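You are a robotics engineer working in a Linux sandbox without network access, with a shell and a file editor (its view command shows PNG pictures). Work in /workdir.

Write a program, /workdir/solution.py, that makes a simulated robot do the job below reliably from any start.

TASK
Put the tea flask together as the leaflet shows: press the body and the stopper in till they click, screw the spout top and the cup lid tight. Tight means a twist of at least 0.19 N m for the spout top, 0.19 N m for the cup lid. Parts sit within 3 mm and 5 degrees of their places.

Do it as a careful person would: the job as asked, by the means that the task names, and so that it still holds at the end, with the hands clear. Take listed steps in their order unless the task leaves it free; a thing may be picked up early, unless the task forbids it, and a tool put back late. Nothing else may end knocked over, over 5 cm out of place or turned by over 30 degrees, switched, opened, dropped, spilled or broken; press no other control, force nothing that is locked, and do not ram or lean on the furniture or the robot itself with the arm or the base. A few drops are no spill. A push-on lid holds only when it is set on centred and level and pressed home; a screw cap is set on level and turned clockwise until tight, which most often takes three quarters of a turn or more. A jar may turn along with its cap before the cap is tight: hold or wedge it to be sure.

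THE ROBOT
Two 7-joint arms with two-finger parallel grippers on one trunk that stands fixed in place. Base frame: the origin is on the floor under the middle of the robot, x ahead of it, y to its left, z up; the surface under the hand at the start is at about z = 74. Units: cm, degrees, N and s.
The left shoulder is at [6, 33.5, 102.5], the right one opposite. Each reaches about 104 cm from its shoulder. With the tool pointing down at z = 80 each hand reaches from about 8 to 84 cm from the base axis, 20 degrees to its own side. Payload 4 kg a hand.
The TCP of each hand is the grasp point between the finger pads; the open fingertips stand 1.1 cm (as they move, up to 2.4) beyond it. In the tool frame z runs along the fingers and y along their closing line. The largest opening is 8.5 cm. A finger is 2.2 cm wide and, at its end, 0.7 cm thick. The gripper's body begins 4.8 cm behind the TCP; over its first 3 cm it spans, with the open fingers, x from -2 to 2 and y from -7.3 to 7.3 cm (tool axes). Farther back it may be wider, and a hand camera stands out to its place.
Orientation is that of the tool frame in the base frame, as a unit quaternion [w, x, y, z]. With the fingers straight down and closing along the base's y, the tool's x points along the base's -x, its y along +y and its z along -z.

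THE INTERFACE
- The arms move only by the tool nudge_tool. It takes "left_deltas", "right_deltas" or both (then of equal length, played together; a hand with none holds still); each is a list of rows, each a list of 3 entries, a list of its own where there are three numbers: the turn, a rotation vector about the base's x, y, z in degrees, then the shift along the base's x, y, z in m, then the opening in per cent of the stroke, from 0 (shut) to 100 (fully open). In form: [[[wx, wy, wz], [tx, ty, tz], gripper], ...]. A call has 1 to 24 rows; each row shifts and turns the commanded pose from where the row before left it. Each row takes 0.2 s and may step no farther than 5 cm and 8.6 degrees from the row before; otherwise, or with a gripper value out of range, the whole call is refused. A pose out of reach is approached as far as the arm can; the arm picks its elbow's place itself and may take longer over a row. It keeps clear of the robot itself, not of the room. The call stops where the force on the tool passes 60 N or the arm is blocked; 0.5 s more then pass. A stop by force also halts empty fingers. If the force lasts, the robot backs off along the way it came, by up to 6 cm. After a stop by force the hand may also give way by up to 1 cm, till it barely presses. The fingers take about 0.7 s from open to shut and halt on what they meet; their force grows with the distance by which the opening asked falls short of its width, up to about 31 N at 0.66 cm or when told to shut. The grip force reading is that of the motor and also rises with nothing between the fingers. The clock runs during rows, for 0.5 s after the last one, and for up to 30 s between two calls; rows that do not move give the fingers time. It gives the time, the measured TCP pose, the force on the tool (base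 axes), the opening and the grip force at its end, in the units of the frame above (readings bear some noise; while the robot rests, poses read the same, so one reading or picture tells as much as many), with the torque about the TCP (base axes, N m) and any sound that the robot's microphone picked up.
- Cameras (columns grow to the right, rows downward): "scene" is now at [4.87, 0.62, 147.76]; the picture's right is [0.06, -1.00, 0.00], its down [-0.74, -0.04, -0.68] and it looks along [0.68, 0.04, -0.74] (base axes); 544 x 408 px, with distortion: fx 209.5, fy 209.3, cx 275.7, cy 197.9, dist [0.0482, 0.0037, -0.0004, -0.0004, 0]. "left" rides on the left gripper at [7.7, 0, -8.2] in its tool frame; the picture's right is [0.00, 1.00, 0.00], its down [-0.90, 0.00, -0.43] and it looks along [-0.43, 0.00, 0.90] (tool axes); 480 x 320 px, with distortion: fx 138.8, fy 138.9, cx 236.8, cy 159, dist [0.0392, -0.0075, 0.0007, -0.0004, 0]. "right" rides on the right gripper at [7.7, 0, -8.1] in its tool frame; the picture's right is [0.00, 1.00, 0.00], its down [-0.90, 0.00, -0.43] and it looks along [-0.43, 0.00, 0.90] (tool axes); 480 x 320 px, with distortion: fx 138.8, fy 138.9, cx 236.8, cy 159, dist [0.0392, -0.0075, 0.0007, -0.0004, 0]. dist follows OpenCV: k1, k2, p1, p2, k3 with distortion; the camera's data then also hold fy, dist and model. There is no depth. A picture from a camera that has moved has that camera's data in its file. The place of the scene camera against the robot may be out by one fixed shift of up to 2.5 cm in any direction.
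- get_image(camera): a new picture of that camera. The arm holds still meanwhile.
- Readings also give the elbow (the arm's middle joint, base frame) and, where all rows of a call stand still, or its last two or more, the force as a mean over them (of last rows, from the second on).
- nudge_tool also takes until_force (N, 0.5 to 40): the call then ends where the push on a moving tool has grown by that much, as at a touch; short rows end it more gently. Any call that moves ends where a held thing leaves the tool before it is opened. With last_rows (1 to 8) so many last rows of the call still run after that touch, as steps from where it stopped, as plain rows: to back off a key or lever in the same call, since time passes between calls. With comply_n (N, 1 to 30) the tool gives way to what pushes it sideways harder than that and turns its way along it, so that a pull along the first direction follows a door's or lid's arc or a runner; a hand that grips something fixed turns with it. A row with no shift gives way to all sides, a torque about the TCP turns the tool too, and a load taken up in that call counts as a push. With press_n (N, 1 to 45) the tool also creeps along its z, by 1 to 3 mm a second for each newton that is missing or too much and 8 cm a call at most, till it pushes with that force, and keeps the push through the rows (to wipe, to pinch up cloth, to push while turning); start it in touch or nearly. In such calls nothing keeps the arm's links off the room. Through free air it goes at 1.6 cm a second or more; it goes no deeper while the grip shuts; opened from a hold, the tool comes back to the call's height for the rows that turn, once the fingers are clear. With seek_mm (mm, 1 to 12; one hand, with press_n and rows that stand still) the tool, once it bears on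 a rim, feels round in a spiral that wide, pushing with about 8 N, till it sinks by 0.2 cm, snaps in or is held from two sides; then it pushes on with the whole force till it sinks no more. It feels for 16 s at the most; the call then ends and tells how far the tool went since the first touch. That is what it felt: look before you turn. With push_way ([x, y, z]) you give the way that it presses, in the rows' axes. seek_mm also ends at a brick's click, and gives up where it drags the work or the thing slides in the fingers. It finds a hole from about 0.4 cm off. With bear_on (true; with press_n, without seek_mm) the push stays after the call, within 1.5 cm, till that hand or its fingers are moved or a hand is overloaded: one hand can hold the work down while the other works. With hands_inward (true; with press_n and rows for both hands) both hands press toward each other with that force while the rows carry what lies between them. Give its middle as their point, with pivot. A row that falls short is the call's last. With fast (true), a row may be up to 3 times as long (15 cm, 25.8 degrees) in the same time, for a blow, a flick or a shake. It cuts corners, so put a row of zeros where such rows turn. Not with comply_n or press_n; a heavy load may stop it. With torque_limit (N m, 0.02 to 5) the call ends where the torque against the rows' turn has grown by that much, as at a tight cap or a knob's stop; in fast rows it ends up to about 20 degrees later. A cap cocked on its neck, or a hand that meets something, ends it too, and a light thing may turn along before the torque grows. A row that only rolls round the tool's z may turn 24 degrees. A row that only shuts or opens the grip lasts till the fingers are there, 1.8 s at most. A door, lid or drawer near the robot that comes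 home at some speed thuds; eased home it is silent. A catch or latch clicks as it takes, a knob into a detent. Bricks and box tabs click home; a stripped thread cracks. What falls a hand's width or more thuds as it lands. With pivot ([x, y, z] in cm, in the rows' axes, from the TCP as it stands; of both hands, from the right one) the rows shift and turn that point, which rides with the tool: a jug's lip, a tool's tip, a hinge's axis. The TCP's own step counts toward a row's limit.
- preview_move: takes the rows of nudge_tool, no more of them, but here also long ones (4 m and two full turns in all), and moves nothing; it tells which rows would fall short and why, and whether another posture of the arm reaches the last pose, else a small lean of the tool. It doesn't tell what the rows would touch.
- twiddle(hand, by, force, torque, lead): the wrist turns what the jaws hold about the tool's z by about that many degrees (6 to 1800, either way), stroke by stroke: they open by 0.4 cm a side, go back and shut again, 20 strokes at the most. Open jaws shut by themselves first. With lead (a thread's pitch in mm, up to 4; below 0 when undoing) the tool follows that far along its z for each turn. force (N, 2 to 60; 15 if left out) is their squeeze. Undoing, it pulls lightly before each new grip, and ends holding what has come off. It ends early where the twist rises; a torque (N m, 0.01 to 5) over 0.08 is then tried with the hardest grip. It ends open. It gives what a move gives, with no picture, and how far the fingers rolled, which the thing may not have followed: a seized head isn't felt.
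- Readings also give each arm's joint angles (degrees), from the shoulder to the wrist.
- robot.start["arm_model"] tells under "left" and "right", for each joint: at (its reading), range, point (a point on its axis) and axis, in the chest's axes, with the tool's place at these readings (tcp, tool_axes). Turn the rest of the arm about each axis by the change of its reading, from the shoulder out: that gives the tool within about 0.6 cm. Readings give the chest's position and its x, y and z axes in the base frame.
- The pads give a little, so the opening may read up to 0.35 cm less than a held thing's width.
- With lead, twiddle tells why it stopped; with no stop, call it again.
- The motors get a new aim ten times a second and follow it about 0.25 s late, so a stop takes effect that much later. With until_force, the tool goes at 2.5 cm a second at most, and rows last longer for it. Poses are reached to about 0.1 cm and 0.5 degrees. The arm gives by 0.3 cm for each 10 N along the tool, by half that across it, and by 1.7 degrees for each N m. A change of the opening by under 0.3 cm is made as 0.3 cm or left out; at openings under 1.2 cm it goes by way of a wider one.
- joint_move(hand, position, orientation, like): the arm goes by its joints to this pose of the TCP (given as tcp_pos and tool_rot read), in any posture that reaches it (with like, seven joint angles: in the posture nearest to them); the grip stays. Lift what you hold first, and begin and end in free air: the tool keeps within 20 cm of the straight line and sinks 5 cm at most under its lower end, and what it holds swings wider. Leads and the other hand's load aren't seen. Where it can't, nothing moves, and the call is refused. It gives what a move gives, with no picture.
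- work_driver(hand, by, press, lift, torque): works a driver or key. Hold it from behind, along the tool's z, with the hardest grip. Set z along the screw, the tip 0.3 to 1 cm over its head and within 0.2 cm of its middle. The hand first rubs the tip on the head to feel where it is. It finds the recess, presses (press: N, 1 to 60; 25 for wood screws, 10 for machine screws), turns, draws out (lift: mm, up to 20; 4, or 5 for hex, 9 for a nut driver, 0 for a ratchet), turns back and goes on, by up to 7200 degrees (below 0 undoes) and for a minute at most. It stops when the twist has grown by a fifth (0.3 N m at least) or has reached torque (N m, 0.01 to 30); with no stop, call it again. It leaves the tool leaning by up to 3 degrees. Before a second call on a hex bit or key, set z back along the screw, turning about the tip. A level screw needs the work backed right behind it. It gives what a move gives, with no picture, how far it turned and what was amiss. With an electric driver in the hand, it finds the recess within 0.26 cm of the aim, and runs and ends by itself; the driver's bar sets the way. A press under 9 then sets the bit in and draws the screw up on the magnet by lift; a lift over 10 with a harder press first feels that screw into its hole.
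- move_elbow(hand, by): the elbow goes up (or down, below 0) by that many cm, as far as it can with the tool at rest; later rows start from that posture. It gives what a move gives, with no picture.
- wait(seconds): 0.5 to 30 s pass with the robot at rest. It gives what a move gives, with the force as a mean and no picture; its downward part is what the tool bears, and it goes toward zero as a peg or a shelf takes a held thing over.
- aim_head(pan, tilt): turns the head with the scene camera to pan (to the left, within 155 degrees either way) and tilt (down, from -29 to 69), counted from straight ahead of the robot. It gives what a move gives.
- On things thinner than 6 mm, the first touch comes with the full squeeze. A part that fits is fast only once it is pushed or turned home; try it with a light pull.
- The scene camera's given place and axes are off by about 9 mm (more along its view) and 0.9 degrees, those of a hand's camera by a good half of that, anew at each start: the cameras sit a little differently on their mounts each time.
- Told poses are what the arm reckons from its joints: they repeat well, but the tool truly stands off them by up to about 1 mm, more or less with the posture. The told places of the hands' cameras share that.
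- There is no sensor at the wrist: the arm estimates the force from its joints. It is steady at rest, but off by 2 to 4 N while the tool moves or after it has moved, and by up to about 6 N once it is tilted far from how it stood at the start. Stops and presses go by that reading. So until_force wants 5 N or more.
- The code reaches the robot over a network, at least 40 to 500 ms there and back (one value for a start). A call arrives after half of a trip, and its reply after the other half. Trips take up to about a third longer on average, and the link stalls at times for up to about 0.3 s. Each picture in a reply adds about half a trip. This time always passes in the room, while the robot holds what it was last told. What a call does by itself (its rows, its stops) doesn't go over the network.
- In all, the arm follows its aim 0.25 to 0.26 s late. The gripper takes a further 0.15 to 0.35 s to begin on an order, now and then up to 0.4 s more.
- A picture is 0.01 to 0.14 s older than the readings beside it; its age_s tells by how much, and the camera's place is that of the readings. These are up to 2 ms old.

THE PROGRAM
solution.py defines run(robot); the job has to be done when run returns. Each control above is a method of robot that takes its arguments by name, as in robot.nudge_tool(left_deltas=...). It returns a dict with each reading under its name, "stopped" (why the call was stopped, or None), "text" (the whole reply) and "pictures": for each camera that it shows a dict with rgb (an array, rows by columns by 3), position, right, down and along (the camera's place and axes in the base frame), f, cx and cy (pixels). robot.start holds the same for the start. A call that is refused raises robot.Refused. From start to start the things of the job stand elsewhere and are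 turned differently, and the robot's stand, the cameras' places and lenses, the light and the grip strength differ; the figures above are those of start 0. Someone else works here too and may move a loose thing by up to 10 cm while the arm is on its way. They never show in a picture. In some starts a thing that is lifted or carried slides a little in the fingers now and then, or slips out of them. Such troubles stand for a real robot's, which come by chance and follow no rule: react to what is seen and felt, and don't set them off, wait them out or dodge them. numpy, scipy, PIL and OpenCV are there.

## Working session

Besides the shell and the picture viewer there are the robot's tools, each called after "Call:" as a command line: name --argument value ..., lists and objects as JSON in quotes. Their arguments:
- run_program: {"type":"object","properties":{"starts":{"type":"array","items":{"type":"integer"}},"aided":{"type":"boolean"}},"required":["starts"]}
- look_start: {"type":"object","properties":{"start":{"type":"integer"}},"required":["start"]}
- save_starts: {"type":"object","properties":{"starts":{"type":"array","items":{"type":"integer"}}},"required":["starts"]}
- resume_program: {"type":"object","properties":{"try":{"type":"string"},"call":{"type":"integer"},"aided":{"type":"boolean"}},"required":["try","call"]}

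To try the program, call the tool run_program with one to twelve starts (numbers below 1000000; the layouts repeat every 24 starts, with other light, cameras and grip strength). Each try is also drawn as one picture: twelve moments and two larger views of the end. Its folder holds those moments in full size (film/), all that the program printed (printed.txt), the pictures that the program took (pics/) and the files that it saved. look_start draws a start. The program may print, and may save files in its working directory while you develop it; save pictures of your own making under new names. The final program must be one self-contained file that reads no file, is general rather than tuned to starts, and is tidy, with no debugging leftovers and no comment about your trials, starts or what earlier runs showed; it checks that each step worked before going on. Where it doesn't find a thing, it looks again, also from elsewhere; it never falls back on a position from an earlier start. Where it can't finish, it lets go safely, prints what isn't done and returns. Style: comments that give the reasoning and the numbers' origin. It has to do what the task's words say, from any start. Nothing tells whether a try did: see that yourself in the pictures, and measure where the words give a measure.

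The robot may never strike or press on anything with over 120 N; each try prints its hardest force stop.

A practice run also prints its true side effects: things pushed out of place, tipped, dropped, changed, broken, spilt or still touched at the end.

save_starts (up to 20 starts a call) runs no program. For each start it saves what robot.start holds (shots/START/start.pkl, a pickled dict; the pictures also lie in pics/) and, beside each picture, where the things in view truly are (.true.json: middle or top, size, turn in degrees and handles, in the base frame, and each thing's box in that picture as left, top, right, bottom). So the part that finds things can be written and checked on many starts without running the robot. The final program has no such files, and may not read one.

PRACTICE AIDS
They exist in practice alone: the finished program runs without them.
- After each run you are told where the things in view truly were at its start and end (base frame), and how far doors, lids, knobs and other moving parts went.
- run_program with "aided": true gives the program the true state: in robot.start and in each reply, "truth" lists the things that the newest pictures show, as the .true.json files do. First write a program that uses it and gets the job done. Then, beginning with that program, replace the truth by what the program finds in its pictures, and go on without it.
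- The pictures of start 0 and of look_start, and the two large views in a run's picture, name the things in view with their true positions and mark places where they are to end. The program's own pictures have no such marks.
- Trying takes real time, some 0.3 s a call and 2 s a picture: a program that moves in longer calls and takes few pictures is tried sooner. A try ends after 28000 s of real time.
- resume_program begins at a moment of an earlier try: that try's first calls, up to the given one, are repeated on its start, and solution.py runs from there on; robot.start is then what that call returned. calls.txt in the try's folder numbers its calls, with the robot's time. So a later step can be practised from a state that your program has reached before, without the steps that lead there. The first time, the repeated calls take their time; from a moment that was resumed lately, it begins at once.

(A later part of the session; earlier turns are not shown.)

```bash
cd /workdir; cat src/50_plan*
```

```text
# ---------------------------------------------------------------------------------------------
# Planning
# ---------------------------------------------------------------------------------------------

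# The flask is built where the left hand reaches it from above and the right one from the side.
HOME = np.array([43.0, -5.0, TABLE])
HOLD_HEIGHT = 8.3         # the right hand holds the bare stretch of body between sleeve and ring
WATCH_FROM = 8.0          # or waits that far back, clear of the left hand's fingers
PLAY = 2.0                # the fingers open that much wider than a part
EASY = 2.6                # a grip that costs less is well within the arm's limits and has room

Grasp = namedtuple("Grasp", "cost hand tool width")


def level_pose(flask, back, height=HOLD_HEIGHT):
    """The right hand's pose beside the flask: level, pointing left, its camera on top."""
    return Pose(np.array([flask[0], flask[1] - 0.7 - back, TABLE + height]), pointing(90, 90))


class Bench:
    """What is known of the table, and the moves that this allows.

    Everything counts as solid down to the table, so a hand that is clear in some pose can also
    get there, and away, straight from above."""

    def __init__(self, left, right):
        self.left, self.right = left, right
        self.leaflet = None
        self.poses = {}               # of the parts that lie about, and of the flask
        self.flask = BOOT             # what has been built so far
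        self.station = None           # "watching" or "holding" while the right hand is at the flask
        self.failed = []              # the tool's poses in grasps that came to nothing

    @property
    def site(self):
        """Where the flask is, or is to be."""
        pose = self.poses.get(self.flask)
        near = pose is not None and flat(pose.p - HOME) < (3 if self.flask is BOOT else 11)
        return pose.p if near else HOME

    def others(self, part):
        return [(other, pose) for other, pose in self.poses.items() if other is not part]

    def work_zone(self, finished):
        """The right arm's room at the flask, as footprints of its knuckles, its wrist with the camera,
        and its forearm; with finished, also the most that it and the flask will take."""
        x, y, _ = self.site
        back = 0 if self.station == "holding" and not finished else WATCH_FROM
        rows = [[x, y - 4 - (0 if finished else back), x, y - 6 - back, 7.5, TABLE + 10.5],
                [x, y - 13, x, y - 30 - back, 5.0, TABLE + 18],
                [x, y - 32, x, y - 32 - back, 7.0, 140.0]]
        return rows + finished * [[x - 2.6, y, x + 2.6, y, 3.1, TABLE + 18.7]]

    def obstacles(self, hand, without=None, planned=False):
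        """Footprints of all that this hand must avoid; with planned, while the flask is being built."""
        other = self.right if hand is self.left else self.left
        rows = [[-50, 150, 200, 150, 100, 200], [25, -155, 200, -155, 100, 100]]   # wall, other kit
        for part, pose in self.others(without):
            rows += part.footprints(pose)
        if planned or (self.station and hand is self.left):
            rows += self.work_zone(planned)
        else:
            x, y, _ = other.home.p               # its knuckles, and its wrist ahead of them
            rows += [[x + 2, y, *other.shoulder[:2], 8.0, 200], [x, y, x + 15, y, 5.5, 200]]
        return np.array(rows)

    def gaps(self, points, obstacles):
        """How far each point is beside, and how far above, each obstacle and the leaflet."""
        start, run = obstacles[:, :2], obstacles[:, 2:4] - obstacles[:, :2]
        offset = points[:, None, :2] - start
        share = np.clip((offset * run).sum(2) / ((run * run).sum(1) + 1e-9), 0, 1)
        beside = flat(offset - share[..., None] * run) - obstacles[:, 4]
        above = points[:, 2:] - obstacles[:, 5]
        if self.leaflet is None:
            return beside, above
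        x, y, z = self.leaflet.pose.local(points).T + [[1.0], [0], [0]]       # it is known to 1 cm
        slope = Leaflet.SLOPE[2] / Leaflet.SLOPE[0]
        return (np.column_stack([beside, np.maximum(-x, np.abs(y) - 22.5)]),
                np.column_stack([above, z - np.clip(slope * x, 0, 28)]))

    def clearance(self, points, obstacles):
        return np.maximum(*self.gaps(points, obstacles)).min()

    def way(self, hand, start, goal, load, obstacles):
        """Poses that lead from start to goal over everything between, or None if there are none.
        Where the hand has no room to turn on the straight way, that bows toward the table's middle."""
        first, last = hand.angles(start), hand.angles(goal)
        for bow in (0, 7, 14):
            count = int(max((flat(goal.p - start.p) + 3 * bow) / 3.3, np.linalg.norm(last - first) / 8)) + 2
            poses = [Pose(start.p + s * (goal.p - start.p) - hand.sign * bow * np.sin(np.pi * s) * EY,
                          pointing(*(first + s * (last - first)))) for s in np.linspace(0, 1, count)]
            heights = self.heights(poses, load, obstacles)
            if heights.max() < 118:                                 # the arms reach no higher
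                poses = [Pose(np.array([*pose.p[:2], z]), pose.R) for pose, z in zip(poses, heights)]
                return poses[:1] + poses + poses[-1:] + [goal]      # a pause keeps each corner square
        return None

    def heights(self, poses, load, obstacles):
        """The height at which to pass each of these poses: one rise and one descent in all. A load
        stays as low as it can, so that it doesn't fall far if it slips. The margins allow for
        the arm's cutting corners and for errors in the places."""
        points, heights = hand_points(STROKE if load is None else load.width), []
        if load is not None:
            points = np.vstack([points, load.pose.world(load.part.hull)])
        for pose in poses:
            cloud = pose.world(points)
            beside, above = self.gaps(cloud, obstacles)
            near = beside < np.where(above < -40, 0.0, 2.0)        # what is too high can only be passed
            clear = pose.p[2] - min(cloud[:, 2].min() - TABLE, above[near].min(initial=np.inf))
            heights.append(max(clear + 2.5, pose.p[2]) if load is None
                           else max(clear + 1.6, min(poses[0].p[2], poses[-1].p[2])))
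        heights = np.max([np.pad(heights, 1, "edge")[k:k + len(poses)] for k in range(3)], 0)
        return np.minimum(np.maximum.accumulate(heights), np.maximum.accumulate(heights[::-1])[::-1])

    def hover(self, part, pose, tool, width):
        """The pose over a grip from which the camera sees the part whole, past the fingertips."""
        lowest = tool.world(hand_points(min(width + PLAY, STROKE)))[:, 2].min()
        return tool.shifted(max(5.0, pose.world(part.hull)[:, 2].max() + 2.5 - lowest) * UP)

    def difficulty(self, hand, part, pose, tool, width, obstacles):
        """The cost of gripping or releasing a part so; infinite if it can't be done. The least gaps
        are a few times the millimetre to which the hand and the parts are placed."""
        cost = hand.strain(tool)
        if cost < np.inf:
            cost += hand.strain(self.hover(part, pose, tool, width).shifted(3 * UP))
        if cost == np.inf:
            return cost
        opening = min(width + PLAY, STROKE)
        body = tool.world(hand_points(opening, 8))              # palm, wrist and camera
        room = self.clearance(tool.world(hand_points(opening)), obstacles)
        if (room < 0.35 or body[:, 2].min() < TABLE + 0.7
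                or tool.world(hand_points(opening, 4))[:, 2].min() < TABLE + 0.3
                or self.clearance(body, np.array(part.footprints(pose))) < 0.2):
            return np.inf
        return cost + 3 * ramp(room, 2.0, 0.0) ** 2

    def grasp_at(self, hand, part, pose, yaw, pitch, obstacles):
        """The easiest grip with that yaw and pitch. A lying part leaves no choice of yaw, so there
        the hand may lean round it to reach farther; the long body may be taken anywhere along it."""
        best = Grasp(np.inf, hand, None, None)
        for lean, along in product((0, 12, -12, 22, -22) if pose.lying else (0,),
                                   (None, 5.5, 3.0, 8.0) if part is BODY and pose.tilt > 20 else (None,)):
            tool, width = part.grip(pose, pointing(yaw, pitch, lean), along)
            cost = (abs(wrap(yaw - hand.azimuth(pose.p))) / 300 + abs(pitch) / 40 + abs(lean) / 20
                    + 0.6 * bool(along) + 1.5 * sum(tool.resembles(old) for old in self.failed))
            if cost < best.cost and (not lean or tool.world(hand_points(width))[:, 2].min() > TABLE + 0.2):
                cost += self.difficulty(hand, part, pose, tool, width, obstacles)
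                if cost < best.cost:
                    best = Grasp(cost, hand, tool, width)
        return best

    def grasps(self, hand, part, pose, pitches, planned=False):
        """The ways in which this hand can grip a part, the easiest first."""
        if part is RING:            # the loop must lie between the fingers
            yaws = bearing(pose.R[:, 0]) + np.array([0, 12, -12, 180, 192, 168])
        elif pose.lying:
            yaws = bearing(pose.R[:, 2]) + np.array([0, 180])
        else:
            yaws = hand.azimuth(pose.p) + np.arange(-120, 121, 20)
        obstacles = self.obstacles(hand, part, planned)
        found = [self.grasp_at(hand, part, pose, *angles, obstacles) for angles in product(yaws, pitches)]
        return sorted((grasp for grasp in found if grasp.tool), key=lambda grasp: grasp.cost)

    def ready(self, part, pose):
        """Whether the building can go on with a part there: the flask on its site, any other part
        upright, out of the right arm's way, and free for the left hand from straight above."""
        if pose.tilt > 20 or part is self.flask:
            return pose.tilt <= 20 and flat(pose.p - self.site) < 3
        return (self.clearance(pose.world(part.hull), np.array(self.work_zone(True))) > 1.5
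                and bool(self.grasps(self.left, part, pose, [0], planned=True)))

    def free_spots(self, part, near, lying=False):
        """Spots where a part would have room, the best first and no two close together. The left
        hand, pointing down, reaches 69 cm from its shoulder, and most easily about 52."""
        if part is self.flask and not lying:
            return [HOME]
        spots = grid(np.arange(44.0 if lying else 39.0, 72, 1.5), np.arange(-26.0, 37, 1.5))
        extent = part.height / 2 + 1 if lying else part.radius + (1.5 if part is RING else 0)
        room = self.gaps(spots, self.obstacles(self.left, part, planned=not lying))[0].min(1) - extent
        cost = (3 * ramp(room, 5.5, 1.0) + flat(spots - near) / 40
                + ramp(np.abs(flat(spots - self.left.shoulder) - 52), 8, 18))
        cost[(room < 1.5) | (flat(spots - self.left.shoulder) > 69)] = np.inf
        best = []
        while len(best) < 12 and cost.min() < np.inf:
            best.append(spots[cost.argmin()])
            cost[flat(spots - best[-1]) < 5] = np.inf
        return best

    def releases(self, hand, load, spot, tilt):
        """Poses in which a load can be let go at a spot with a tilt, the easiest first: each as
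        (cost, the tool's pose, the part's pose). At steeper pitches the hand would meet the table."""
        part, obstacles, found = load.part, self.obstacles(hand, load.part), []
        pitches = {wrap(load.upright - tilt), wrap(load.upright + tilt)}
        for pitch, offset in product([p for p in pitches if -50 < p < 75], range(-140, 141, 20)):
            R = pointing(hand.azimuth(spot) + offset, pitch)
            pose = part.resting(spot, R @ load.pose.R)
            tool = pose @ load.pose.inverse()
            drop = max(0, TABLE + 0.1 - tool.world(hand_points(load.width)[:36])[:, 2].min())
            tool = tool.shifted(drop * UP)
            cost = self.difficulty(hand, part, pose, tool, load.width, obstacles)
            if drop < 1.5 and cost < np.inf and self.clearance(pose.world(part.hull), obstacles) > 1.0:
                found.append((cost + drop + abs(offset) / 300, tool, pose))
        return sorted(found, key=lambda release: release[0])

    def carry(self, hand, start, load, spots, tilt, good, limit=np.inf):
        """The first release at one of the spots that the arm can get to and that is good."""
        for spot in spots:
            for cost, tool, pose in self.releases(hand, load, spot, tilt)[:4]:
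                if cost < limit and good(pose):
                    way = self.way(hand, start, tool, load, self.obstacles(hand, load.part))
                    if way and all(hand.strain(step) < np.inf for step in way[::2]):
                        return tool, pose
        return None

    def transfer(self, part, pose, hands, tilt, spots, good, limit):
        """A grasp and a release, neither of which costs over a limit, that bring a part to one of
        the spots with a tilt; or None."""
        turning = abs(pose.tilt - tilt) > 20        # a quarter turn must begin at a slant to end at one
        pitches = (-45, -38, -30, 45, 52, 60, 68) if turning else (0, 15, 25, 35, 45, -15, -30)
        grasps = [grasp for hand, pitch in product(hands, pitches)
                  for grasp in self.grasps(hand, part, pose, [pitch])[:2] if grasp.cost < limit]
        for grasp in sorted(grasps, key=lambda grasp: grasp.cost):
            _, hand, tool, width = grasp
            load, hover = Load(part, tool.inverse() @ pose, width), self.hover(part, pose, tool, width)
            release = self.carry(hand, tool, load, spots, tilt, good, limit)
            if release and self.way(hand, hand.pose, hover, None, self.obstacles(hand)):
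                return grasp, release
        return None

    def next_move(self, part, hands, away=()):
        """A transfer that makes a part ready; failing that, one after which another can; failing that,
        one that brings it out into the open; or None. With away, the part only has to make room:
        it must end a hand's width (15 cm) from those points."""
        def direct(pose, hands, limit):
            # A flat part that is let go at a slant of less than its tipping angle falls upright.
            for slant in (0, 30, 50) if part in (BOOT, LID) and pose.tilt > 20 else (0,):
                move = self.transfer(part, pose, hands, slant, final,
                                     lambda end: part is not RING or self.ready(part, end), limit)
                if move:
                    return move
            return None

        pose = self.poses[part]
        middle = pose.world(part.middle)
        final = [spot for spot in self.free_spots(part, middle)
                 if all(flat(spot - point) > 15 for point in away)
                 and (part is RING or self.ready(part, Pose(spot, np.eye(3))))]
        if away:
            return direct(pose, hands, np.inf)
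        both = (self.left,) if self.station else (self.left, self.right)
        spots = self.free_spots(part, (HOME + middle) / 2, lying=True)[:6]
        # The range of pitches lets one transfer right a part by about 115 degrees at the most.
        tilts = [tilt for tilt in sorted(part.tilts) if pose.tilt - 115 < tilt < pose.tilt + 20]
        for limit in (EASY, np.inf):
            move = direct(pose, hands, limit)
            for tilt in tilts:
                move = move or self.transfer(part, pose, hands, tilt, spots,
                                             lambda end: direct(end, both, limit), limit)
            if move:
                return move
        spots = [spot for spot in spots if flat(spot - HOME) < flat(middle - HOME) - 5]
        return self.transfer(part, pose, hands, tilts[-1], spots, lambda end: True, np.inf)

    def view(self, hand, spot, distance, turned=0, aside=(0, 0)):
        """A pose from which this hand's camera sees a spot that far beyond the TCP, or None."""
        obstacles, best = self.obstacles(hand), (np.inf, None)
        for yaw, pitch in product((0, 30, -30, 60, -60), (0, 15, 30, 45)):
            R = pointing(hand.azimuth(spot) + turned + yaw, pitch)
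            tool = Pose(spot - R @ [1.0 + aside[0], aside[1], distance], R)
            cost = hand.strain(tool) + hand.strain(tool.shifted(4 * UP)) + abs(yaw) / 30 + pitch / 30
            if cost < best[0] and self.clearance(tool.world(hand_points(STROKE)), obstacles) > 2.5:
                best = (cost, tool)
        return best[1]
```

```bash
cd /workdir; cat src/30_vision*
```

```text
# ---------------------------------------------------------------------------------------------
# Seeing
# ---------------------------------------------------------------------------------------------

class Picture:
    """A picture with its camera's true place, and how far each line of sight is free of the robot."""

    def __init__(self, camera, shot, robot_boxes):
        self.camera = camera
        self.rgb = shot["rgb"].astype(np.float32)
        self.size = np.array(self.rgb.shape[1::-1])
        self.focal = np.array([shot["f"], shot.get("fy", shot["f"])], float)
        self.centre = np.array([shot["cx"], shot["cy"]], float)
        self.dist = np.array(shot.get("dist", np.zeros(5)), float)
        axes = np.column_stack([shot["right"], shot["down"], shot["along"]])
        self.told = Pose(np.array(shot["position"], float), Rotation.from_matrix(axes).as_matrix())
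        self.robot_boxes = robot_boxes
        self.pose = self.told

    def project(self, points):
        """Pixels of points; those out of the lens model's range land far outside the picture."""
        v = self.pose.local(points)
        xy = v[..., :2] / np.maximum(v[..., 2:], 1e-3)
        x, y = xy[..., 0], xy[..., 1]
        k1, k2, p1, p2, _ = self.dist
        r2 = x * x + y * y
        gain = 1 + k1 * r2 + k2 * r2 * r2 + 2 * p1 * y + 2 * p2 * x
        uv = np.stack([x * gain + p2 * r2, y * gain + p1 * r2], -1) * self.focal + self.centre
        return np.where((r2 < 5)[..., None], uv, -1e3)

    def inside(self, uv, margin=2):
        return ((uv >= margin) & (uv < self.size - 1 - margin)).all(-1)

    def hidden(self, points, pad=0.15):
        """Whether the robot's own boxes, grown by pad, stand between the camera and each point."""
        result = np.zeros(len(points), bool)
        for frame, boxes in self.robot_boxes:
            eye, way = frame.local(self.pose.p), (points - self.pose.p) @ frame.R
            with np.errstate(divide="ignore", invalid="ignore"):
                t = (boxes + np.array([[-pad], [pad]]) - eye) / way[:, None, None, :]
            enter, leave = t.min(2).max(2), t.max(2).min(2)
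            result |= ((enter < leave) & (enter < 1) & (leave > 0)).any(1)
        return result

    def pixel_size(self, point):
        return max(self.pose.local(point)[2], 3.0) / self.focal[0]

    @cached_property
    def rays(self):
        """Unit rays in the camera's axes through every third pixel."""
        u, v = np.meshgrid(*(np.arange(1.0, n + 1, 3) for n in self.size))
        seen = xy = (np.stack([u, v], -1) - self.centre) / self.focal
        for _ in range(4):
            r2 = (xy ** 2).sum(-1, keepdims=True)
            xy = seen / (1 + self.dist[0] * r2 + self.dist[1] * r2 * r2)
        return unit(np.dstack([xy, np.ones(u.shape)]))

    @cached_property
    def steps(self):
        """The strength of the colour step at or next to each pixel, across each of six directions."""
        soft = cv2.GaussianBlur(self.rgb, (0, 0), 0.7)
        du, dv = (cv2.Sobel(soft, -1, *order, scale=0.25) for order in ((1, 0), (0, 1)))
        step = np.array([np.linalg.norm(du * c + dv * s, axis=2)
                         for c, s, _ in np.float32([heading(30 * k) for k in range(6)])])
        strength = step_strength(step, soft.mean(2)) * (step / (step.max(0) + 1e-3)) ** 3
        return np.array([cv2.dilate(layer, np.ones((3, 3), np.uint8)) for layer in strength])

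    def survey_table(self, leaflet, pad):
        """Works out how well each pixel suits each material, and which pixels show the table's room.

        Light and colour cast vary, so colours are taken relative to the bare table, whose shading
        is fitted as a smooth surface that parts and shadows don't pull on."""
        rays = self.rays.reshape(-1, 3) @ self.pose.R.T
        ends = self.pose.p + rays * ((self.pose.p[2] - TABLE) / np.maximum(-rays[:, 2:], 0.02))
        free = ~self.hidden(ends, pad)
        if leaflet is not None:
            free &= ~leaflet.hides(self.pose.p, ends)
        bare = (free & in_area(ends, ROOM)).reshape(self.rays.shape[:2])
        self.free = self.open = cv2.resize(free.reshape(bare.shape).astype(np.uint8), None, fx=3,
                                           fy=3, interpolation=cv2.INTER_NEAREST)
        logs = np.log(cv2.GaussianBlur(self.rgb, (0, 0), 0.6) + 6)
        u, v = np.meshgrid(*(np.linspace(-1, 1, n, dtype=np.float32) for n in self.size))
        basis = np.dstack([np.ones_like(u), u, v, u * u, u * v, v * v])
        rows, cols = np.minimum(np.array(np.nonzero(bare)) * 3 + 1, self.size[::-1, None] - 1)
        terms, values = basis[rows, cols], logs[rows, cols]
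        colour = np.median(values if len(values) else logs.reshape(-1, 3), 0)
        level, shade = (values - colour).mean(1), np.zeros(6)
        for width in (0.3, 0.15, 0.08, 0.05):
            weighted = terms.T / (1 + ((level - terms @ shade) / width) ** 2) ** 2
            shade = np.linalg.solve(weighted @ terms + np.eye(6), weighted @ level)
        ratio = np.exp(logs - colour - np.clip(basis @ shade, -0.6, 0.6)[..., None])
        self.fitness = material_fitness(ratio.astype(np.float32))

    def exclude(self, placed):
        """Leaves out the pixels that these parts, of known pose, account for."""
        self.free = self.open.copy()
        for part, pose in placed:
            uv = self.project(pose.world(part.hull))
            if self.inside(uv, 0).any() and uv.min() > -999:
                outline = cv2.convexHull(np.rint(uv).astype(np.int32))
                cv2.fillConvexPoly(self.free, outline, 0)
                cv2.polylines(self.free, [outline], True, 0, 2)

    def lookup(self, points):
        """Row and column of each point, and whether that pixel can be used."""
        uv = self.project(points)
        col, row = np.moveaxis(np.clip(np.rint(uv), 0, self.size - 1).astype(int), -1, 0)
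        return row, col, self.inside(uv, 0) & (self.free[row, col] > 0)


def material_fitness(ratio):
    """From 0 to 1 for each material. Shine and blur change a colour's strength but hardly its hue,
    so the hue decides; the bounds enclose nineteen in twenty pixels of each material."""
    mean = ratio.mean(2)
    a, b = (ratio[..., 0] - ratio[..., 1]) / mean, (ratio[..., 1] - ratio[..., 2]) / mean
    hue, tint, light = np.degrees(np.arctan2(b, a)), np.hypot(a, b), np.log(mean)

    def coloured(middle, width, weakest):
        return ramp(np.abs(hue - middle), 2 * width, width) * ramp(tint, weakest, 1.8 * weakest)

    grey = ramp(tint, 0.3, 0.18)
    metal = grey * (0.4 + 0.6 * ramp(np.abs(light), 0.1, 0.3))     # it may mirror the table
    fitness = {BLUE: coloured(-105, 12, 0.14) * ramp(light, 0.1, -0.2),
               CORK: coloured(37, 6, 0.2) * ramp(light, 0.3, 0.0),
               TAN: coloured(37, 6, 0.15) * ramp(light, -0.6, -0.3),
               PEACH: coloured(39, 8, 0.09) * ramp(tint, 0.5, 0.38) * ramp(light, -0.7, -0.3),
               ORANGE: coloured(20, 5, 0.15), RED: coloured(0, 5, 0.2),
               BLACK: ramp(tint, 0.22, 0.12) * ramp(light, -0.15, -0.55),
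               HOLLOW: grey * ramp(light, -0.05, -0.5), STEEL: metal, CREAM: metal,
               GROUND: ramp(tint, 0.14, 0.07) * ramp(light, 0.35, 0.18) * ramp(light, -0.8, -0.45)}
    return np.array([fitness[m] for m in range(GROUND + 1)], np.float32)


def step_strength(step, level):
    """From 0 to 1 for a colour step over two pixels. Grain and soft shadows make steps of a few
    grey levels; real edges make a fifth of the brightness or more."""
    contrast = (step / (8 + 0.2 * level)) ** 2
    return contrast / (1 + contrast)


def in_area(points, area):
    (x0, x1), (y0, y1) = area
    return (x0 < points[..., 0]) & (points[..., 0] < x1) & (y0 < points[..., 1]) & (points[..., 1] < y1)


def colour_scores(picture, part, pose, shifts, ground=0.75):
    """How well the colours suit the part at pose, moved by each of some small shifts (0 to 1):
    its faces must show their materials, and ground is the share that rests on table around it."""
    eye, middle = picture.pose.p, pose.world(part.middle)
    gap = max(0.4, 1.5 * picture.pixel_size(middle))
    half = 1.1 * np.hypot(part.radius, part.height / 2) + gap + 0.3
    way = unit(middle - eye)
    across = unit(np.cross(way, UP + 0.01 * EX))
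    ticks = np.linspace(-half, half, 36)
    plane = (middle + ticks[:, None, None] * across + ticks[:, None] * np.cross(way, across)).reshape(-1, 3)
    rays = unit(plane - eye)
    distance, material = part.cast(pose, eye, rays)
    hit = np.isfinite(distance)
    plane[hit] = eye + rays[hit] * distance[hit, None]
    cell = ticks[1] - ticks[0]
    away = cell * cv2.distanceTransform((~hit).reshape(36, 36).astype(np.uint8), cv2.DIST_L2, 3).ravel()
    material = np.where(hit, material, np.where((away >= gap) & (away < gap + 1.1 * cell), GROUND, -1))
    total, weights, around = 0.0, 1e-6, 0.0
    for m in set(material) - {-1}:
        points = plane[material == m]
        weight = np.sqrt(len(points))                    # small faces, like a knob, tell much
        points = points[np.unique(np.linspace(0, len(points) - 1, 40).astype(int))]
        row, col, usable = picture.lookup(points + shifts[:, None])
        score = np.where(usable, picture.fitness[m, row, col], 0.5 if m == GROUND else 0.15).mean(1)
        if m == GROUND:
            around = score
        else:
            total, weights = total + weight * np.log(score + 0.05), weights + weight
    return np.maximum(np.exp(total / weights) - 0.05, 0) * (1 - ground + ground * around)


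def edge_scores(picture, part, pose, shifts):
    """The share of the part's edges that the picture shows, at pose moved by each shift."""
    points, along, length = part.edges(pose, picture.pose.p, 0.5)
    step = picture.project(points + 0.01 * along) - picture.project(points)
    weight = length * np.linalg.norm(step, axis=1) + 1e-9
    way = np.rint(np.degrees(np.arctan2(step[:, 0], -step[:, 1])) / 30).astype(int) % 6
    row, col, usable = picture.lookup(points + shifts[:, None])
    return np.where(usable, picture.steps[way, row, col], 0.2) @ weight / weight.sum()


def scan(picture, part, orientations, area, count):
    """The few likeliest resting poses of a part within an area of the table, by colours and edges."""
    (x0, x1), (y0, y1) = area
    centre = np.array([(x0 + x1) / 2, (y0 + y1) / 2, TABLE])
    step = np.clip(1.2 * picture.pixel_size(centre), 0.35, 0.6) * (1.5 if part is BODY else 1)
    spots = grid(np.arange(x0, x1, step), np.arange(y0, y1, step))
    # Only spots with something other than table at the part's middle are worth scoring.
    row, col, usable = picture.lookup(spots + min(part.height / 2, part.radius) * UP)
    marked = cv2.blur(picture.fitness[list(set(part.material) - {CREAM})].max(0), (2, 2))
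    span = 2 * int(np.ceil(part.radius / picture.pixel_size(centre))) + 1
    spots = spots[usable & (cv2.dilate(marked, np.ones((span, span), np.uint8))[row, col] > 0.55)]
    # A part looks much the same within a tile a third as wide as it is far away.
    tile = np.linalg.norm(centre - picture.pose.p) / 3
    tiles = np.unique(np.floor(spots[:, :2] / tile), axis=0, return_inverse=True)[1].ravel()
    scores = np.zeros((len(spots), len(orientations)))
    for t in set(tiles):
        mine = spots[tiles == t]
        for k, R in enumerate(orientations):
            pose, shifts = part.resting(mine.mean(0), R), mine - mine.mean(0)
            scores[tiles == t, k] = np.sqrt(colour_scores(picture, part, pose, shifts)
                                            * edge_scores(picture, part, pose, shifts))
    best, poses = scores.max(1), []
    while len(poses) < count and len(best) and best.max() > 0.2:
        i = best.argmax()
        poses.append(part.resting(spots[i], orientations[scores[i].argmax()]))
        best[flat(spots - spots[i]) < part.radius / 2] = 0
    return poses


Sighting = namedtuple("Sighting", "score fit")


def examine(picture, part, pose, slack=1.0, others=()):
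    """Fits a resting part near pose, and scores the result by its edges and colours together."""
    swing = (0, 0, 10) if pose.lying else (0, 0, 0)
    reach = np.clip(slack / picture.pixel_size(pose.p), 3, 8)
    fit = fit_edges(picture, part, pose, (slack, slack, 0), swing, others, reach)
    if part is RING:
        fit = fit._replace(pose=turned_to_loop(picture, fit.pose))
    return Sighting(likeness(picture, part, fit) * np.sqrt(ramp(fit.share, 0.2, 0.6)), fit)


def likeness(picture, part, fit, ground=0.75):
    return np.sqrt(fit.match * colour_scores(picture, part, fit.pose, np.zeros((1, 3)), ground)[0])


def turned_to_loop(picture, pose):
    """The ring's pose, turned about its axis to where its loop shows; as it was if none does."""
    turns = [pose.R @ leaning(angle) for angle in range(0, 360, 3)]
    row, col, usable = picture.lookup(np.array([Pose(pose.p, R).world(RING.loop) for R in turns]))
    score = (picture.fitness[[ORANGE, CORK, RED]][:, row, col].max(0) * usable).mean(1)
    score = sum(np.roll(score, k) for k in range(-2, 3)) / 5
    return Pose(pose.p, turns[score.argmax()]) if score.max() > 0.2 else pose


class Leaflet:
    """The instruction board. It is 42 by 31 cm and leans back by 35 degrees; its frame has the
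    origin in the middle of its foot, x to the back and y to the left."""
    SLOPE = np.array([np.sin(np.radians(35)), 0, np.cos(np.radians(35))])

    def __init__(self, foot, yaw):
        self.pose = Pose(np.array([*foot[:2], TABLE]), leaning(yaw))

    @classmethod
    def find(cls, picture):
        """Finds it by two drawings: the blue boot at top left and the brown top view at bottom right."""
        angle = np.radians(np.arange(0, 360, 45))
        feet = grid(np.arange(65, 125, 1.0), np.arange(-35, 45, 1.0))
        best = (0.5, None)
        for yaw in range(-24, 25, 3):
            score = 0
            for material, left, up, wide, high in ((BLUE, 16.3, 22.2, 3.7, 2.4), (CORK, -8.4, 5.4, 3.2, 3.2)):
                for size, sign in ((0.7, 1), (1.4, -1)):
                    ring = (np.outer(left + size * wide * np.cos(angle), EY)
                            + np.outer(up + size * high * np.sin(angle), cls.SLOPE))
                    row, col, _ = picture.lookup(feet[:, None] + ring @ leaning(yaw).T)
                    score = score + sign * picture.fitness[material, row, col].mean(1) / 2
            if score.max() > best[0]:
                best = (score.max(), cls(feet[score > score.max() - 0.02].mean(0), yaw))
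        return best[1]

    def hides(self, eye, points):
        start, way = self.pose.local(eye), (points - eye) @ self.pose.R
        normal = np.cross(EY, self.SLOPE)
        t = -(start @ normal) / np.where(np.abs(way @ normal) < 1e-9, 1e-9, way @ normal)
        hit = start + t[:, None] * way
        return (t > 0) & (t < 1) & (np.abs(hit[:, 1]) < 22) & (hit @ self.SLOPE < 33)


def visible_edges(picture, part, pose, others=()):
    """The part's edge points that the picture can show: points, pixels, normals, weights (pixels
    of edge for each point), and the share that they make of all its edges."""
    eye = picture.pose.p
    points, along, length = part.edges(pose, eye, 2.0 * picture.pixel_size(pose.world(part.middle)))
    uv = picture.project(points)
    step = (picture.project(points + 0.01 * along) - uv) / 0.01
    seen = picture.inside(uv) & ~picture.hidden(points)
    for other, other_pose in others:
        if in_the_way(other, other_pose, eye, points):
            seen &= other.spares(other_pose, eye, points)
    return (points[seen], uv[seen], unit(step[seen, ::-1] * [1, -1]),
            (length * np.linalg.norm(step, axis=1))[seen], length[seen].sum() / max(length.sum(), 1e-6))


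def in_the_way(part, pose, eye, points):
    """A quick test by the sphere around a part: may it hide any of the points?"""
    offside = np.cross(unit(points - eye), pose.world(part.middle) - eye)
    return (np.linalg.norm(offside, axis=1) < np.hypot(part.radius, part.height / 2)).any()


def edge_candidates(picture, uv, normals, reach):
    """Offsets (px) and strengths (0 to 1) of the colour steps along each normal."""
    along = np.arange(-reach - 1.5, reach + 1.6, 0.5)
    spots = (uv[:, None] + along[:, None] * normals[:, None]).astype(np.float32)
    side = (normals[:, None, ::-1] * [1, -1]).astype(np.float32)
    colour = sum(cv2.remap(picture.rgb, spots + k * side, None, cv2.INTER_LINEAR,
                           borderMode=cv2.BORDER_REPLICATE) for k in (-1, 0, 1)) / 3
    step = np.linalg.norm(colour[:, 4:] - colour[:, :-4], axis=2)
    level = colour[:, 2:-2].mean(2)
    low, mid, high = step[:, :-2], step[:, 1:-1], step[:, 2:]
    peak = (mid >= low) & (mid > high)
    shift = 0.25 * (high - low) / np.maximum(2 * mid - low - high, 1e-3)
    return along[3:-3] + np.where(peak, shift, 0), peak * step_strength(mid, level[:, 1:-1])


Fit = namedtuple("Fit", "pose match share information")


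def fit_edges(picture, part, pose, shift, swing=(0, 0, 0), others=(), reach=4.0):
    """Moves a part's pose till its edges lie on those in the picture.

    shift and swing are how far (cm, degrees) it may be off along and about the base's axes. Each
    point weighs all the steps near it, under a window that narrows, so that stray edges drop out.
    match is the share of the edges in view that were found, share that of the edges in view."""
    spread = np.maximum(np.concatenate([shift, np.radians(swing)]), 1e-4)
    moved = np.zeros(6)
    for window in (reach, min(reach, 3.0), 2.0):
        points, uv, normals, weight, share = visible_edges(picture, part, pose, others)
        if len(points) < 8:
            return Fit(pose, 0.0, 0.0, np.zeros((3, 3)))
        offsets, strength = edge_candidates(picture, uv, normals, window)
        middle = pose.world(part.middle)
        slope = np.column_stack([((picture.project(points + 0.01 * axis) - uv) * normals).sum(1)
                                 for axis in np.eye(3)]) / 0.01
        slope = np.hstack([slope, np.cross(points - middle, slope)])
        step = np.zeros(6)
        for width in np.geomspace(window / 2, 0.6, 8):
            error = offsets - (slope @ step)[:, None]
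            belief = strength * np.exp(-0.5 * (error / width) ** 2)
            found = np.minimum(belief.sum(1), 1)
            belief *= (weight / (belief.sum(1) + 0.15))[:, None] / (2 * width) ** 2
            information = (slope.T * belief.sum(1)) @ slope
            step = np.linalg.solve(information + np.diag(spread ** -2),
                                   slope.T @ (belief * offsets).sum(1) - moved / spread ** 2)
        moved += step
        R = turn(np.degrees(step[3:]))
        pose = Pose(middle + step[:3] + R @ (pose.p - middle), R @ pose.R)
    return Fit(pose, weight @ found / weight.sum(), share, information[:3, :3])


def likeliest(picture, part, tilts, area, others, count=3, yaw=0):
    """Sightings of a part resting at any of these tilts within an area, the best first. Where the
    picture doesn't tell which way it is turned, it is given the yaw."""
    picture.exclude(others)
    sightings = []
    for tilt in tilts:
        orientations = [leaning(yaw + angle, tilt) for angle in (range(0, 360, 15) if tilt % 180 else [0])]
        for pose in scan(picture, part, orientations, area, count):
            score, fit = examine(picture, part, pose, others=others)
            # Seen from below most parts have few edges, which are easily matched by chance.
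            sightings.append(Sighting(score * (0.88 if tilt > 120 else 1), fit))
    return sorted(sightings, key=lambda sighting: -sighting.score)


def square(spot, half):
    return (spot[0] - half, spot[0] + half), (spot[1] - half, spot[1] + half)


class Mount:
    """How a camera sits off its told place, learnt from its views of parts standing on the table.

    Each stay of a part is one unknown spot, and all views of it must agree. shift is how far (cm)
    the camera may be off, slack how far the spots may be from where they are believed to be."""

    def __init__(self, shift, slack):
        self.spread, self.slack = np.repeat([shift, 1.0], 3), slack
        self.error, self.notes, self.spots, self.solved = np.zeros(6), [], {}, 0

    def correct(self, picture):
        picture.pose = picture.told @ Pose(self.error[:3], turn(self.error[3:]))

    def note(self, picture, part, pose, others, stay, believed):
        """Keeps where a part appears to be, seen from the camera, with the weight that this has."""
        fit = fit_edges(picture, part, pose, (0.5, 0.5, 0.5), others=others, reach=3.0)
        if fit.match > 0.5 and fit.share > 0.6:
            R, point = picture.pose.R, picture.pose.local(fit.pose.world(part.middle))
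            # The outline's own errors add about 0.5 mm, and 2 % to a distance told by size.
            variance = (np.linalg.inv(R.T @ fit.information @ R + 1e-3 * np.eye(3))
                        + 0.05 ** 2 * np.eye(3) + 0.02 ** 2 * np.outer(point, point))
            self.spots.setdefault(stay, believed.world(part.middle))
            self.notes.append((list(self.spots).index(stay), *picture.told, point,
                               np.linalg.cholesky(np.linalg.inv(variance)).T))

    def solve(self):
        if not self.notes:
            return
        which, eyes, axes, points, weights = map(np.array, zip(*self.notes))
        spots = np.array(list(self.spots.values()))

        def misfit(x):
            moves = x[6:].reshape(-1, 2)
            told = np.einsum("ni,nij->nj", (spots + moves @ np.eye(2, 3))[which] - eyes, axes)
            off = (told - x[:3]) @ turn(x[3:6]) - points
            return np.concatenate([np.einsum("nij,nj->ni", weights, off).ravel(),
                                   x[:6] / self.spread, moves.ravel() / self.slack])

        x = np.concatenate([self.error, np.zeros(2 * len(spots))])
        for loss in ("soft_l1", "cauchy"):          # the first converges widely, the second drops strays
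            x = least_squares(misfit, x, loss=loss, max_nfev=40).x
        self.error, self.solved = x[:6], len(self.notes)
```

```bash
cd /workdir; sed -n 272,326p src/60_job*; cat src/10_head*; cat dev/debug.py; cat dev/build.sh
```

```text
        hand.aim = min(width + PLAY, STROKE)
        hand.move(tool.shifted((hand.pose.p[2] - tool.p[2]) * UP), rest=3)
        if hand.feel_down(hand.pose.p[2] - tool.p[2], 0.45, BUMP) > 0.4:
            raise Mishap(f"the fingers met something on the way to the {part.name}")
        if np.abs(hand.pose.p - tool.p).max() > 0.12:
            hand.settle(tool)
        if not hand.close(width):
            raise Mishap(f"the fingers didn't get hold of the {part.name}")
        hand.load = Load(part, centred(hand.pose.inverse() @ pose), width)

    def pick(self, part, grasp):
        """Takes a part from the table, after a last look from just above it: it may have been moved."""
        _, hand, tool, width = grasp
        bench, poses = self.bench, self.bench.poses
        planned = poses[part]
        bench.failed.append(tool)             # till it has worked
        self.make_room(hand)
        hand.aim = STROKE
        self.travel(hand, bench.hover(part, planned, tool, width))
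        if not self.look(hand, part):
            raise Mishap(f"the {part.name} isn't where it was")
        # The grip follows a small correction of the part's place; a large one calls for a new plan.
        pose, axis = poses[part], 0 if part is RING else 2
        swing = wrap(bearing(pose.R[:, axis]) - bearing(planned.R[:, axis])) * (part is RING or pose.lying)
        R = leaning(swing)
        tool = Pose(pose.world(part.middle) + R @ (tool.p - planned.world(part.middle)), R @ tool.R)
        if (flat(tool.p - grasp.tool.p) > 1.5 or abs(swing) > 12 or abs(pose.tilt - planned.tilt) > 5
                or bench.difficulty(hand, part, pose, tool, width, bench.obstacles(hand, part)) == np.inf):
            raise Mishap(f"the {part.name} lies otherwise than planned")
        self.doubt[part] = 2.0
        self.grasp(hand, part, pose, tool, width)
        del poses[part], bench.failed[-1]
        hand.move(hand.pose.shifted(2 * UP), step=1.0)

    def set_down(self, hand, tool, pose):
        """Lowers the load till it touches the table, lets go, and looks at how it has come to rest."""
        part, _, width = hand.load
        self.travel(hand, tool.shifted(1.8 * UP))
        hand.feel_down(hand.pose.p[2] - tool.p[2], 0.2, TOUCH)      # it may have slid down a little
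        hand.open(width + PLAY)
        if pose.tilt < 60:
            pose = part.resting(pose.world(part.middle), leaning(bearing(pose.R[:, 0])))
        self.record(part, pose, 2.0)
        hand.move(self.bench.hover(part, pose, tool, width), step=1.2)
        hand.open()
        self.look(hand, part)

    def set_out(self):
        """Makes one move toward having all parts ready. Tells whether one was needed."""
        bench = self.bench
        zone = np.array(bench.work_zone(True))
        unready = [part for part, pose in bench.poses.items() if not bench.ready(part, pose)]
        if not unready:
            return False
        # First what is in the way; the body last, so that the hands needn't pass it standing.
"""Puts the tea flask together as its leaflet shows.

Every part is a body of revolution of known outline, so it is found and measured by laying that
outline over the pictures. The parts are first set out upright within the left hand's reach. Then
the left hand brings them from above, one by one, while the right hand, held level, watches the
joint from the side and steadies the flask. Units: cm, degrees, N; base frame unless said otherwise.
"""
from collections import namedtuple
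from functools import cached_property, lru_cache
from itertools import product

import cv2
import numpy as np
from scipy.optimize import least_squares
from scipy.spatial.transform import Rotation

TABLE = 74.0                    # height of the work top, from the robot's description
ROOM = ((28.0, 100.0), (-54.0, 48.0))      # x and y of the table between its front edge, the wall on
                                           # the left and the other kit on the right
EX, EY, UP = np.eye(3)


class GiveUp(Exception):
    """The job can't be finished."""


class Mishap(Exception):
    """A step went wrong in a way that looking again and retrying can mend."""


# ---------------------------------------------------------------------------------------------
# Geometry
# ---------------------------------------------------------------------------------------------

def unit(v):
    return v / np.maximum(np.linalg.norm(v, axis=-1, keepdims=True), 1e-9)


def turn(vector):
    """The rotation matrix of a rotation vector in degrees."""
    return Rotation.from_rotvec(np.radians(vector)).as_matrix()


def turn_between(start, end):
    """The rotation vector, in degrees, that takes one orientation to another."""
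    return np.degrees(Rotation.from_matrix(end @ start.T).as_rotvec())


def wrap(angle):
    return (angle + 180) % 360 - 180


def ramp(x, zero, one):
    return np.clip((x - zero) / (one - zero), 0, 1)


def grid(xs, ys, z=TABLE):
    return np.stack(np.meshgrid(xs, ys, [z], indexing="ij"), -1).reshape(-1, 3)


def bearing(v):
    return np.degrees(np.arctan2(v[1], v[0]))


def heading(angle):
    return np.array([np.cos(np.radians(angle)), np.sin(np.radians(angle)), 0.0])


def flat(v):
    return np.hypot(v[..., 0], v[..., 1])


def leaning(yaw, tilt=0.0):
    """A part's orientation: its x toward yaw, then its axis tipped over toward that side."""
    return turn(yaw * UP) @ turn(tilt * EY)


def pointing(yaw, pitch=0.0, lean=0.0):
    """A tool orientation: fingers down, camera toward yaw, then the fingers swung that way by
    pitch, and to the left of it by lean."""
    return turn(yaw * UP) @ turn(lean * EX) @ turn(-pitch * EY) @ turn(180 * EX)


class Pose(namedtuple("Pose", "p R")):
    """A position and a rotation matrix."""

    def __matmul__(self, other):
        return Pose(self.p + self.R @ other.p, self.R @ other.R)

    def inverse(self):
        return Pose(-self.R.T @ self.p, self.R.T)

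    def world(self, points):
        return self.p + points @ self.R.T

    def local(self, points):
        return (points - self.p) @ self.R

    def shifted(self, by):
        return Pose(self.p + by, self.R)

    def resembles(self, other):
        return np.allclose(self.p, other.p, atol=1.0) and np.allclose(self.R, other.R, atol=0.1)

    @property
    def tilt(self):
        """The angle of the z axis from straight up."""
        return np.degrees(np.arccos(np.clip(self.R[2, 2], -1, 1)))

    @property
    def lying(self):
        return 20 < self.tilt < 160




# ===== DEVELOPMENT ONLY =====
import pickle as _pk, time as _tm, traceback as _tb, builtins as _bi
_NM={'flask boot':BOOT,'flask body':BODY,'cork sleeve':SLEEVE,'carry ring':RING,'tea basket':BASKET,'strainer lid':LID,'spout top':SPOUT,'stopper':STOPPER,'cup lid':CUP}
class _D: t=0; T={}; lines=[]; n=0; calls=0; job=None; pics=[]
def _log(*a):
    _D.lines.append(f'{_D.t:6.1f} c{_D.calls} '+' '.join(str(np.round(x,2)) if isinstance(x,(np.ndarray,float)) else str(x) for x in a))
def print(*a):
    _log('PRINT',*a)
    if 'is in place' not in str(a[0]): _bi.print(f'{_D.t:.0f}',*a)
class _R:
    def __init__(s,r): s.r=r; s.start=r.start; s.Refused=r.Refused
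    def __getattr__(s,name):
        def f(**kw):
            rep=getattr(s.r,name)(**kw); _D.calls+=1; _D.t=rep.get('t',_D.t)
            for t in rep.get('truth',[]):
                if t['name'] in _NM: _D.T[_NM[t['name']]]=t
            if name!='get_image':
                h=kw.get('hand') or ('left' if 'left_deltas' in kw else 'right')
                extra=[l for l in rep['text'].split('\n') if l!=rep['stopped'] and not l.startswith(('t:','left_','right_','chest','head','left joints allow','right joints allow','hardest','stops so','stopped'))]
                opt={k:v for k,v in kw.items() if k in('until_force','press_n','seek_mm','by')}
                _log('   .',name[:5],h[0],len(kw.get(h+'_deltas',[])),opt or '',rep[h+'_tcp_pos'],'F',rep[h+'_force'],'w',rep[h+'_grip_width'],'q',[round(q) for q in rep[h+'_joint angles']],rep['stopped'] or '',extra or '')
            return rep
        return f
def _true(part):
    t=_D.T.get(part)
    if t is None: return None
    c=np.array(t['centre'],float)
    return c-1.55*heading(t['yaw']) if part is RING else c
def _err(part,pose):
    p=part if part in PARTS else BOOT; c=_true(p)
    return '' if c is None else f"err{np.round(pose.world(p.middle)-c,2)} tilt{_D.T[p]['tilt']}"
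def _wrap(cls,name,before=None,after=None):
    f=getattr(cls,name)
    def g(s,*a,**k):
        if before: before(s,*a,**k)
        r=f(s,*a,**k)
        if after: after(s,r,*a,**k)
        return r
    setattr(cls,name,g)
def _key(p): return p.name if p in PARTS else len(p.outlines)
def _took(s,pic,cam):
    _D.n+=1; _D.pic=pic; _log('  pic',_D.n,cam,'call',_D.calls)
    _D.pics.append(dict(n=_D.n,call=_D.calls,cam=cam,error=s.mounts[cam].error.copy(),boxes=[(tuple(f),b) for f,b in pic.robot_boxes],poses={_key(p):tuple(q) for p,q in s.bench.poses.items()},
        load=[(_key(h.load.part),tuple(h.pose@h.load.pose)) for h in (s.left,s.right) if h.load],fits=[],truth={p.name:t for p,t in _D.T.items()},leaflet=s.bench.leaflet and tuple(s.bench.leaflet.pose)))
_wrap(Watcher,'take',after=_took)
_wrap(Watcher,'locate',after=lambda s,r,pic,part:_log('    locate',part.name,'none' if r is None else f'{r.score:.2f} D{np.linalg.norm(r.fit.pose.p-pic.pose.p):.0f} '+_err(part,r.fit.pose)))
_wrap(Watcher,'record',before=lambda s,part,pose,d:_log('  record',part.name,pose.p,round(pose.tilt),d,_err(part,pose)))
_wrap(Watcher,'lose',before=lambda s,part,spot:_log('  LOSE',part.name,spot,_true(part)))
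for _n in ('calibrate','survey'): _wrap(Watcher,_n,after=lambda s,r,*a:_log('CAL',{k:(len(m.notes),m.error.round(2).tolist()) for k,m in s.mounts.items()}))
_wrap(Watcher,'search_near',before=lambda s,part,spot:_log('SEARCH',part.name,spot,_true(part)))
_wrap(Job,'pick',before=lambda s,part,g:_log('PICK',part.name,g.hand.side,g.tool.p,np.round(g.hand.angles(g.tool)),round(g.cost,1)))
_wrap(Job,'set_down',before=lambda s,h,tool,pose:_log('SET',pose.p,round(pose.tilt),np.round(h.angles(tool))))
_wrap(Job,'mount',before=lambda s,part:_log('MOUNT',part.name,s.perched and s.perched.p))
_wrap(Job,'sight_flask',after=lambda s,r,part:_log('  flask',s.bench.poses[s.bench.flask].p,_err(s.bench.flask,s.bench.poses[s.bench.flask])))
_wrap(Job,'sight_load',after=lambda s,r:_log('  load',r,s.left.load.pose.p,'pitch',s.left.angles(s.holding_at(HOME))[1],'at',s.load_pose().p,_err(s.left.load.part,s.load_pose())))
_wrap(Job,'find_on_flask',after=lambda s,r,part:_log('  onflask',r and (r.p-s.on_axis(JOINTS[part].seat).p),r and float(r.tilt),_D.T.get(part,{}).get('foot_top_z'),_D.T.get(part,{}).get('tilt')))
_fe=fit_edges
def fit_edges(picture,part,pose,shift,*a,**k):
    r=_fe(picture,part,pose,shift,*a,**k)
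    import sys
    who=sys._getframe(1).f_code.co_name
    if who not in('examine','note') and _D.pics:
        _D.pics[-1]['fits'].append((who,_key(part),tuple(pose),tuple(r.pose),r.match,r.share,tuple(picture.pose)))
        _log('      fit',who,part.name,r.pose.p-pose.p,'tilt',float(r.pose.tilt),'m',float(r.match),'s',float(r.share))
    return r
_lk=likeness
def likeness(picture,part,fit,ground=0.75):
    r=_lk(picture,part,fit,ground)
    import sys
    who=sys._getframe(1).f_code.co_name
    if who!='examine': _log('      like',who,part.name,float(r))
    return r
_run=run
def run(robot):
    _D.lines=[]; _D.T={}; _D.n=0; _D.calls=0; _D.pics=[]; _D.t=0; t0=_tm.process_time()
    try: _run(_R(robot))
    except Exception: _bi.print(_tb.format_exc()[-900:])
    _bi.print('cpu',round(_tm.process_time()-t0),'pics',_D.n,'calls',_D.calls)
    open('log.txt','w').write('\n'.join(_D.lines)+'\n'); _pk.dump(_D.pics,open('pics.pkl','wb'))
#!/bin/bash
cd /workdir
if [ "$1" = final ]; then cat src/*.py > solution.py; else cat src/*.py dev/debug.py $@ > solution.py; fi
python3 -c "exec(open('solution.py').read())" && wc -l solution.py
```

```bash
cd /workdir; for s in 1008 1012 1018; do ls runs/026_start$s; ls runs/026_start$s/pics | wc -l; cat runs/026_start$s/printed.txt | uniq -c; done; cat runs/026_start1018/calls.txt | cut -c1-200; ls runs/026_start1018/pics
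```

```text
calls.txt
film
film.png
pics
printed.txt
solution.py
104
      1 stopped: the spout top can't be found; not done: boot, body, cork sleeve, carry ring, tea basket, strainer lid, spout top, stopper, cup lid
calls.txt
film
film.png
pics
printed.txt
solution.py
58
     21 the right arm fell short: None
      1 the right arm fell short: stopped in row 9 (right hand): the force on the tool passed its limit at 64 N (the readings are from after the stop); the commanded pose is now the measured one
      1 stopped: too much has gone wrong; not done: boot, body, cork sleeve, carry ring, tea basket, strainer lid, spout top, stopper, cup lid
calls.txt
film
film.png
pics
printed.txt
solution.py
28
      1 stopped: the left camera shows none of the parts; not done: boot, body, cork sleeve, carry ring, tea basket, strainer lid, spout top, stopper, cup lid
1 7.8 s joint_move
2 8.8 s nudge_tool
3 16.6 s joint_move
4 17.6 s nudge_tool
5 18.7 s aim_head
6 18.8 s get_image
7 38.0 s nudge_tool
8 38.1 s get_image
9 42.4 s nudge_tool
10 42.5 s get_image
11 46.3 s nudge_tool
12 46.4 s get_image
13 51.0 s nudge_tool
14 51.1 s get_image
15 55.0 s nudge_tool
16 55.1 s get_image
17 59.1 s nudge_tool
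18 64.5 s nudge_tool
19 64.6 s get_image
20 68.6 s nudge_tool
21 68.7 s get_image
22 72.2 s nudge_tool
23 72.2 s get_image
24 76.7 s nudge_tool
25 76.8 s get_image
26 80.3 s nudge_tool
27 80.4 s get_image
28 84.8 s nudge_tool
29 90.3 s nudge_tool
000_left.json
000_left.png
000_right.json
000_right.png
000_scene.json
000_scene.png
008_scene.json
008_scene.png
011_right.json
011_right.png
013_right.json
013_right.png
016_right.json
016_right.png
018_right.json
018_right.png
021_right.json
021_right.png
025_left.json
025_left.png
027_left.json
027_left.png
030_left.json
030_left.png
032_left.json
032_left.png
035_left.json
035_left.png
```

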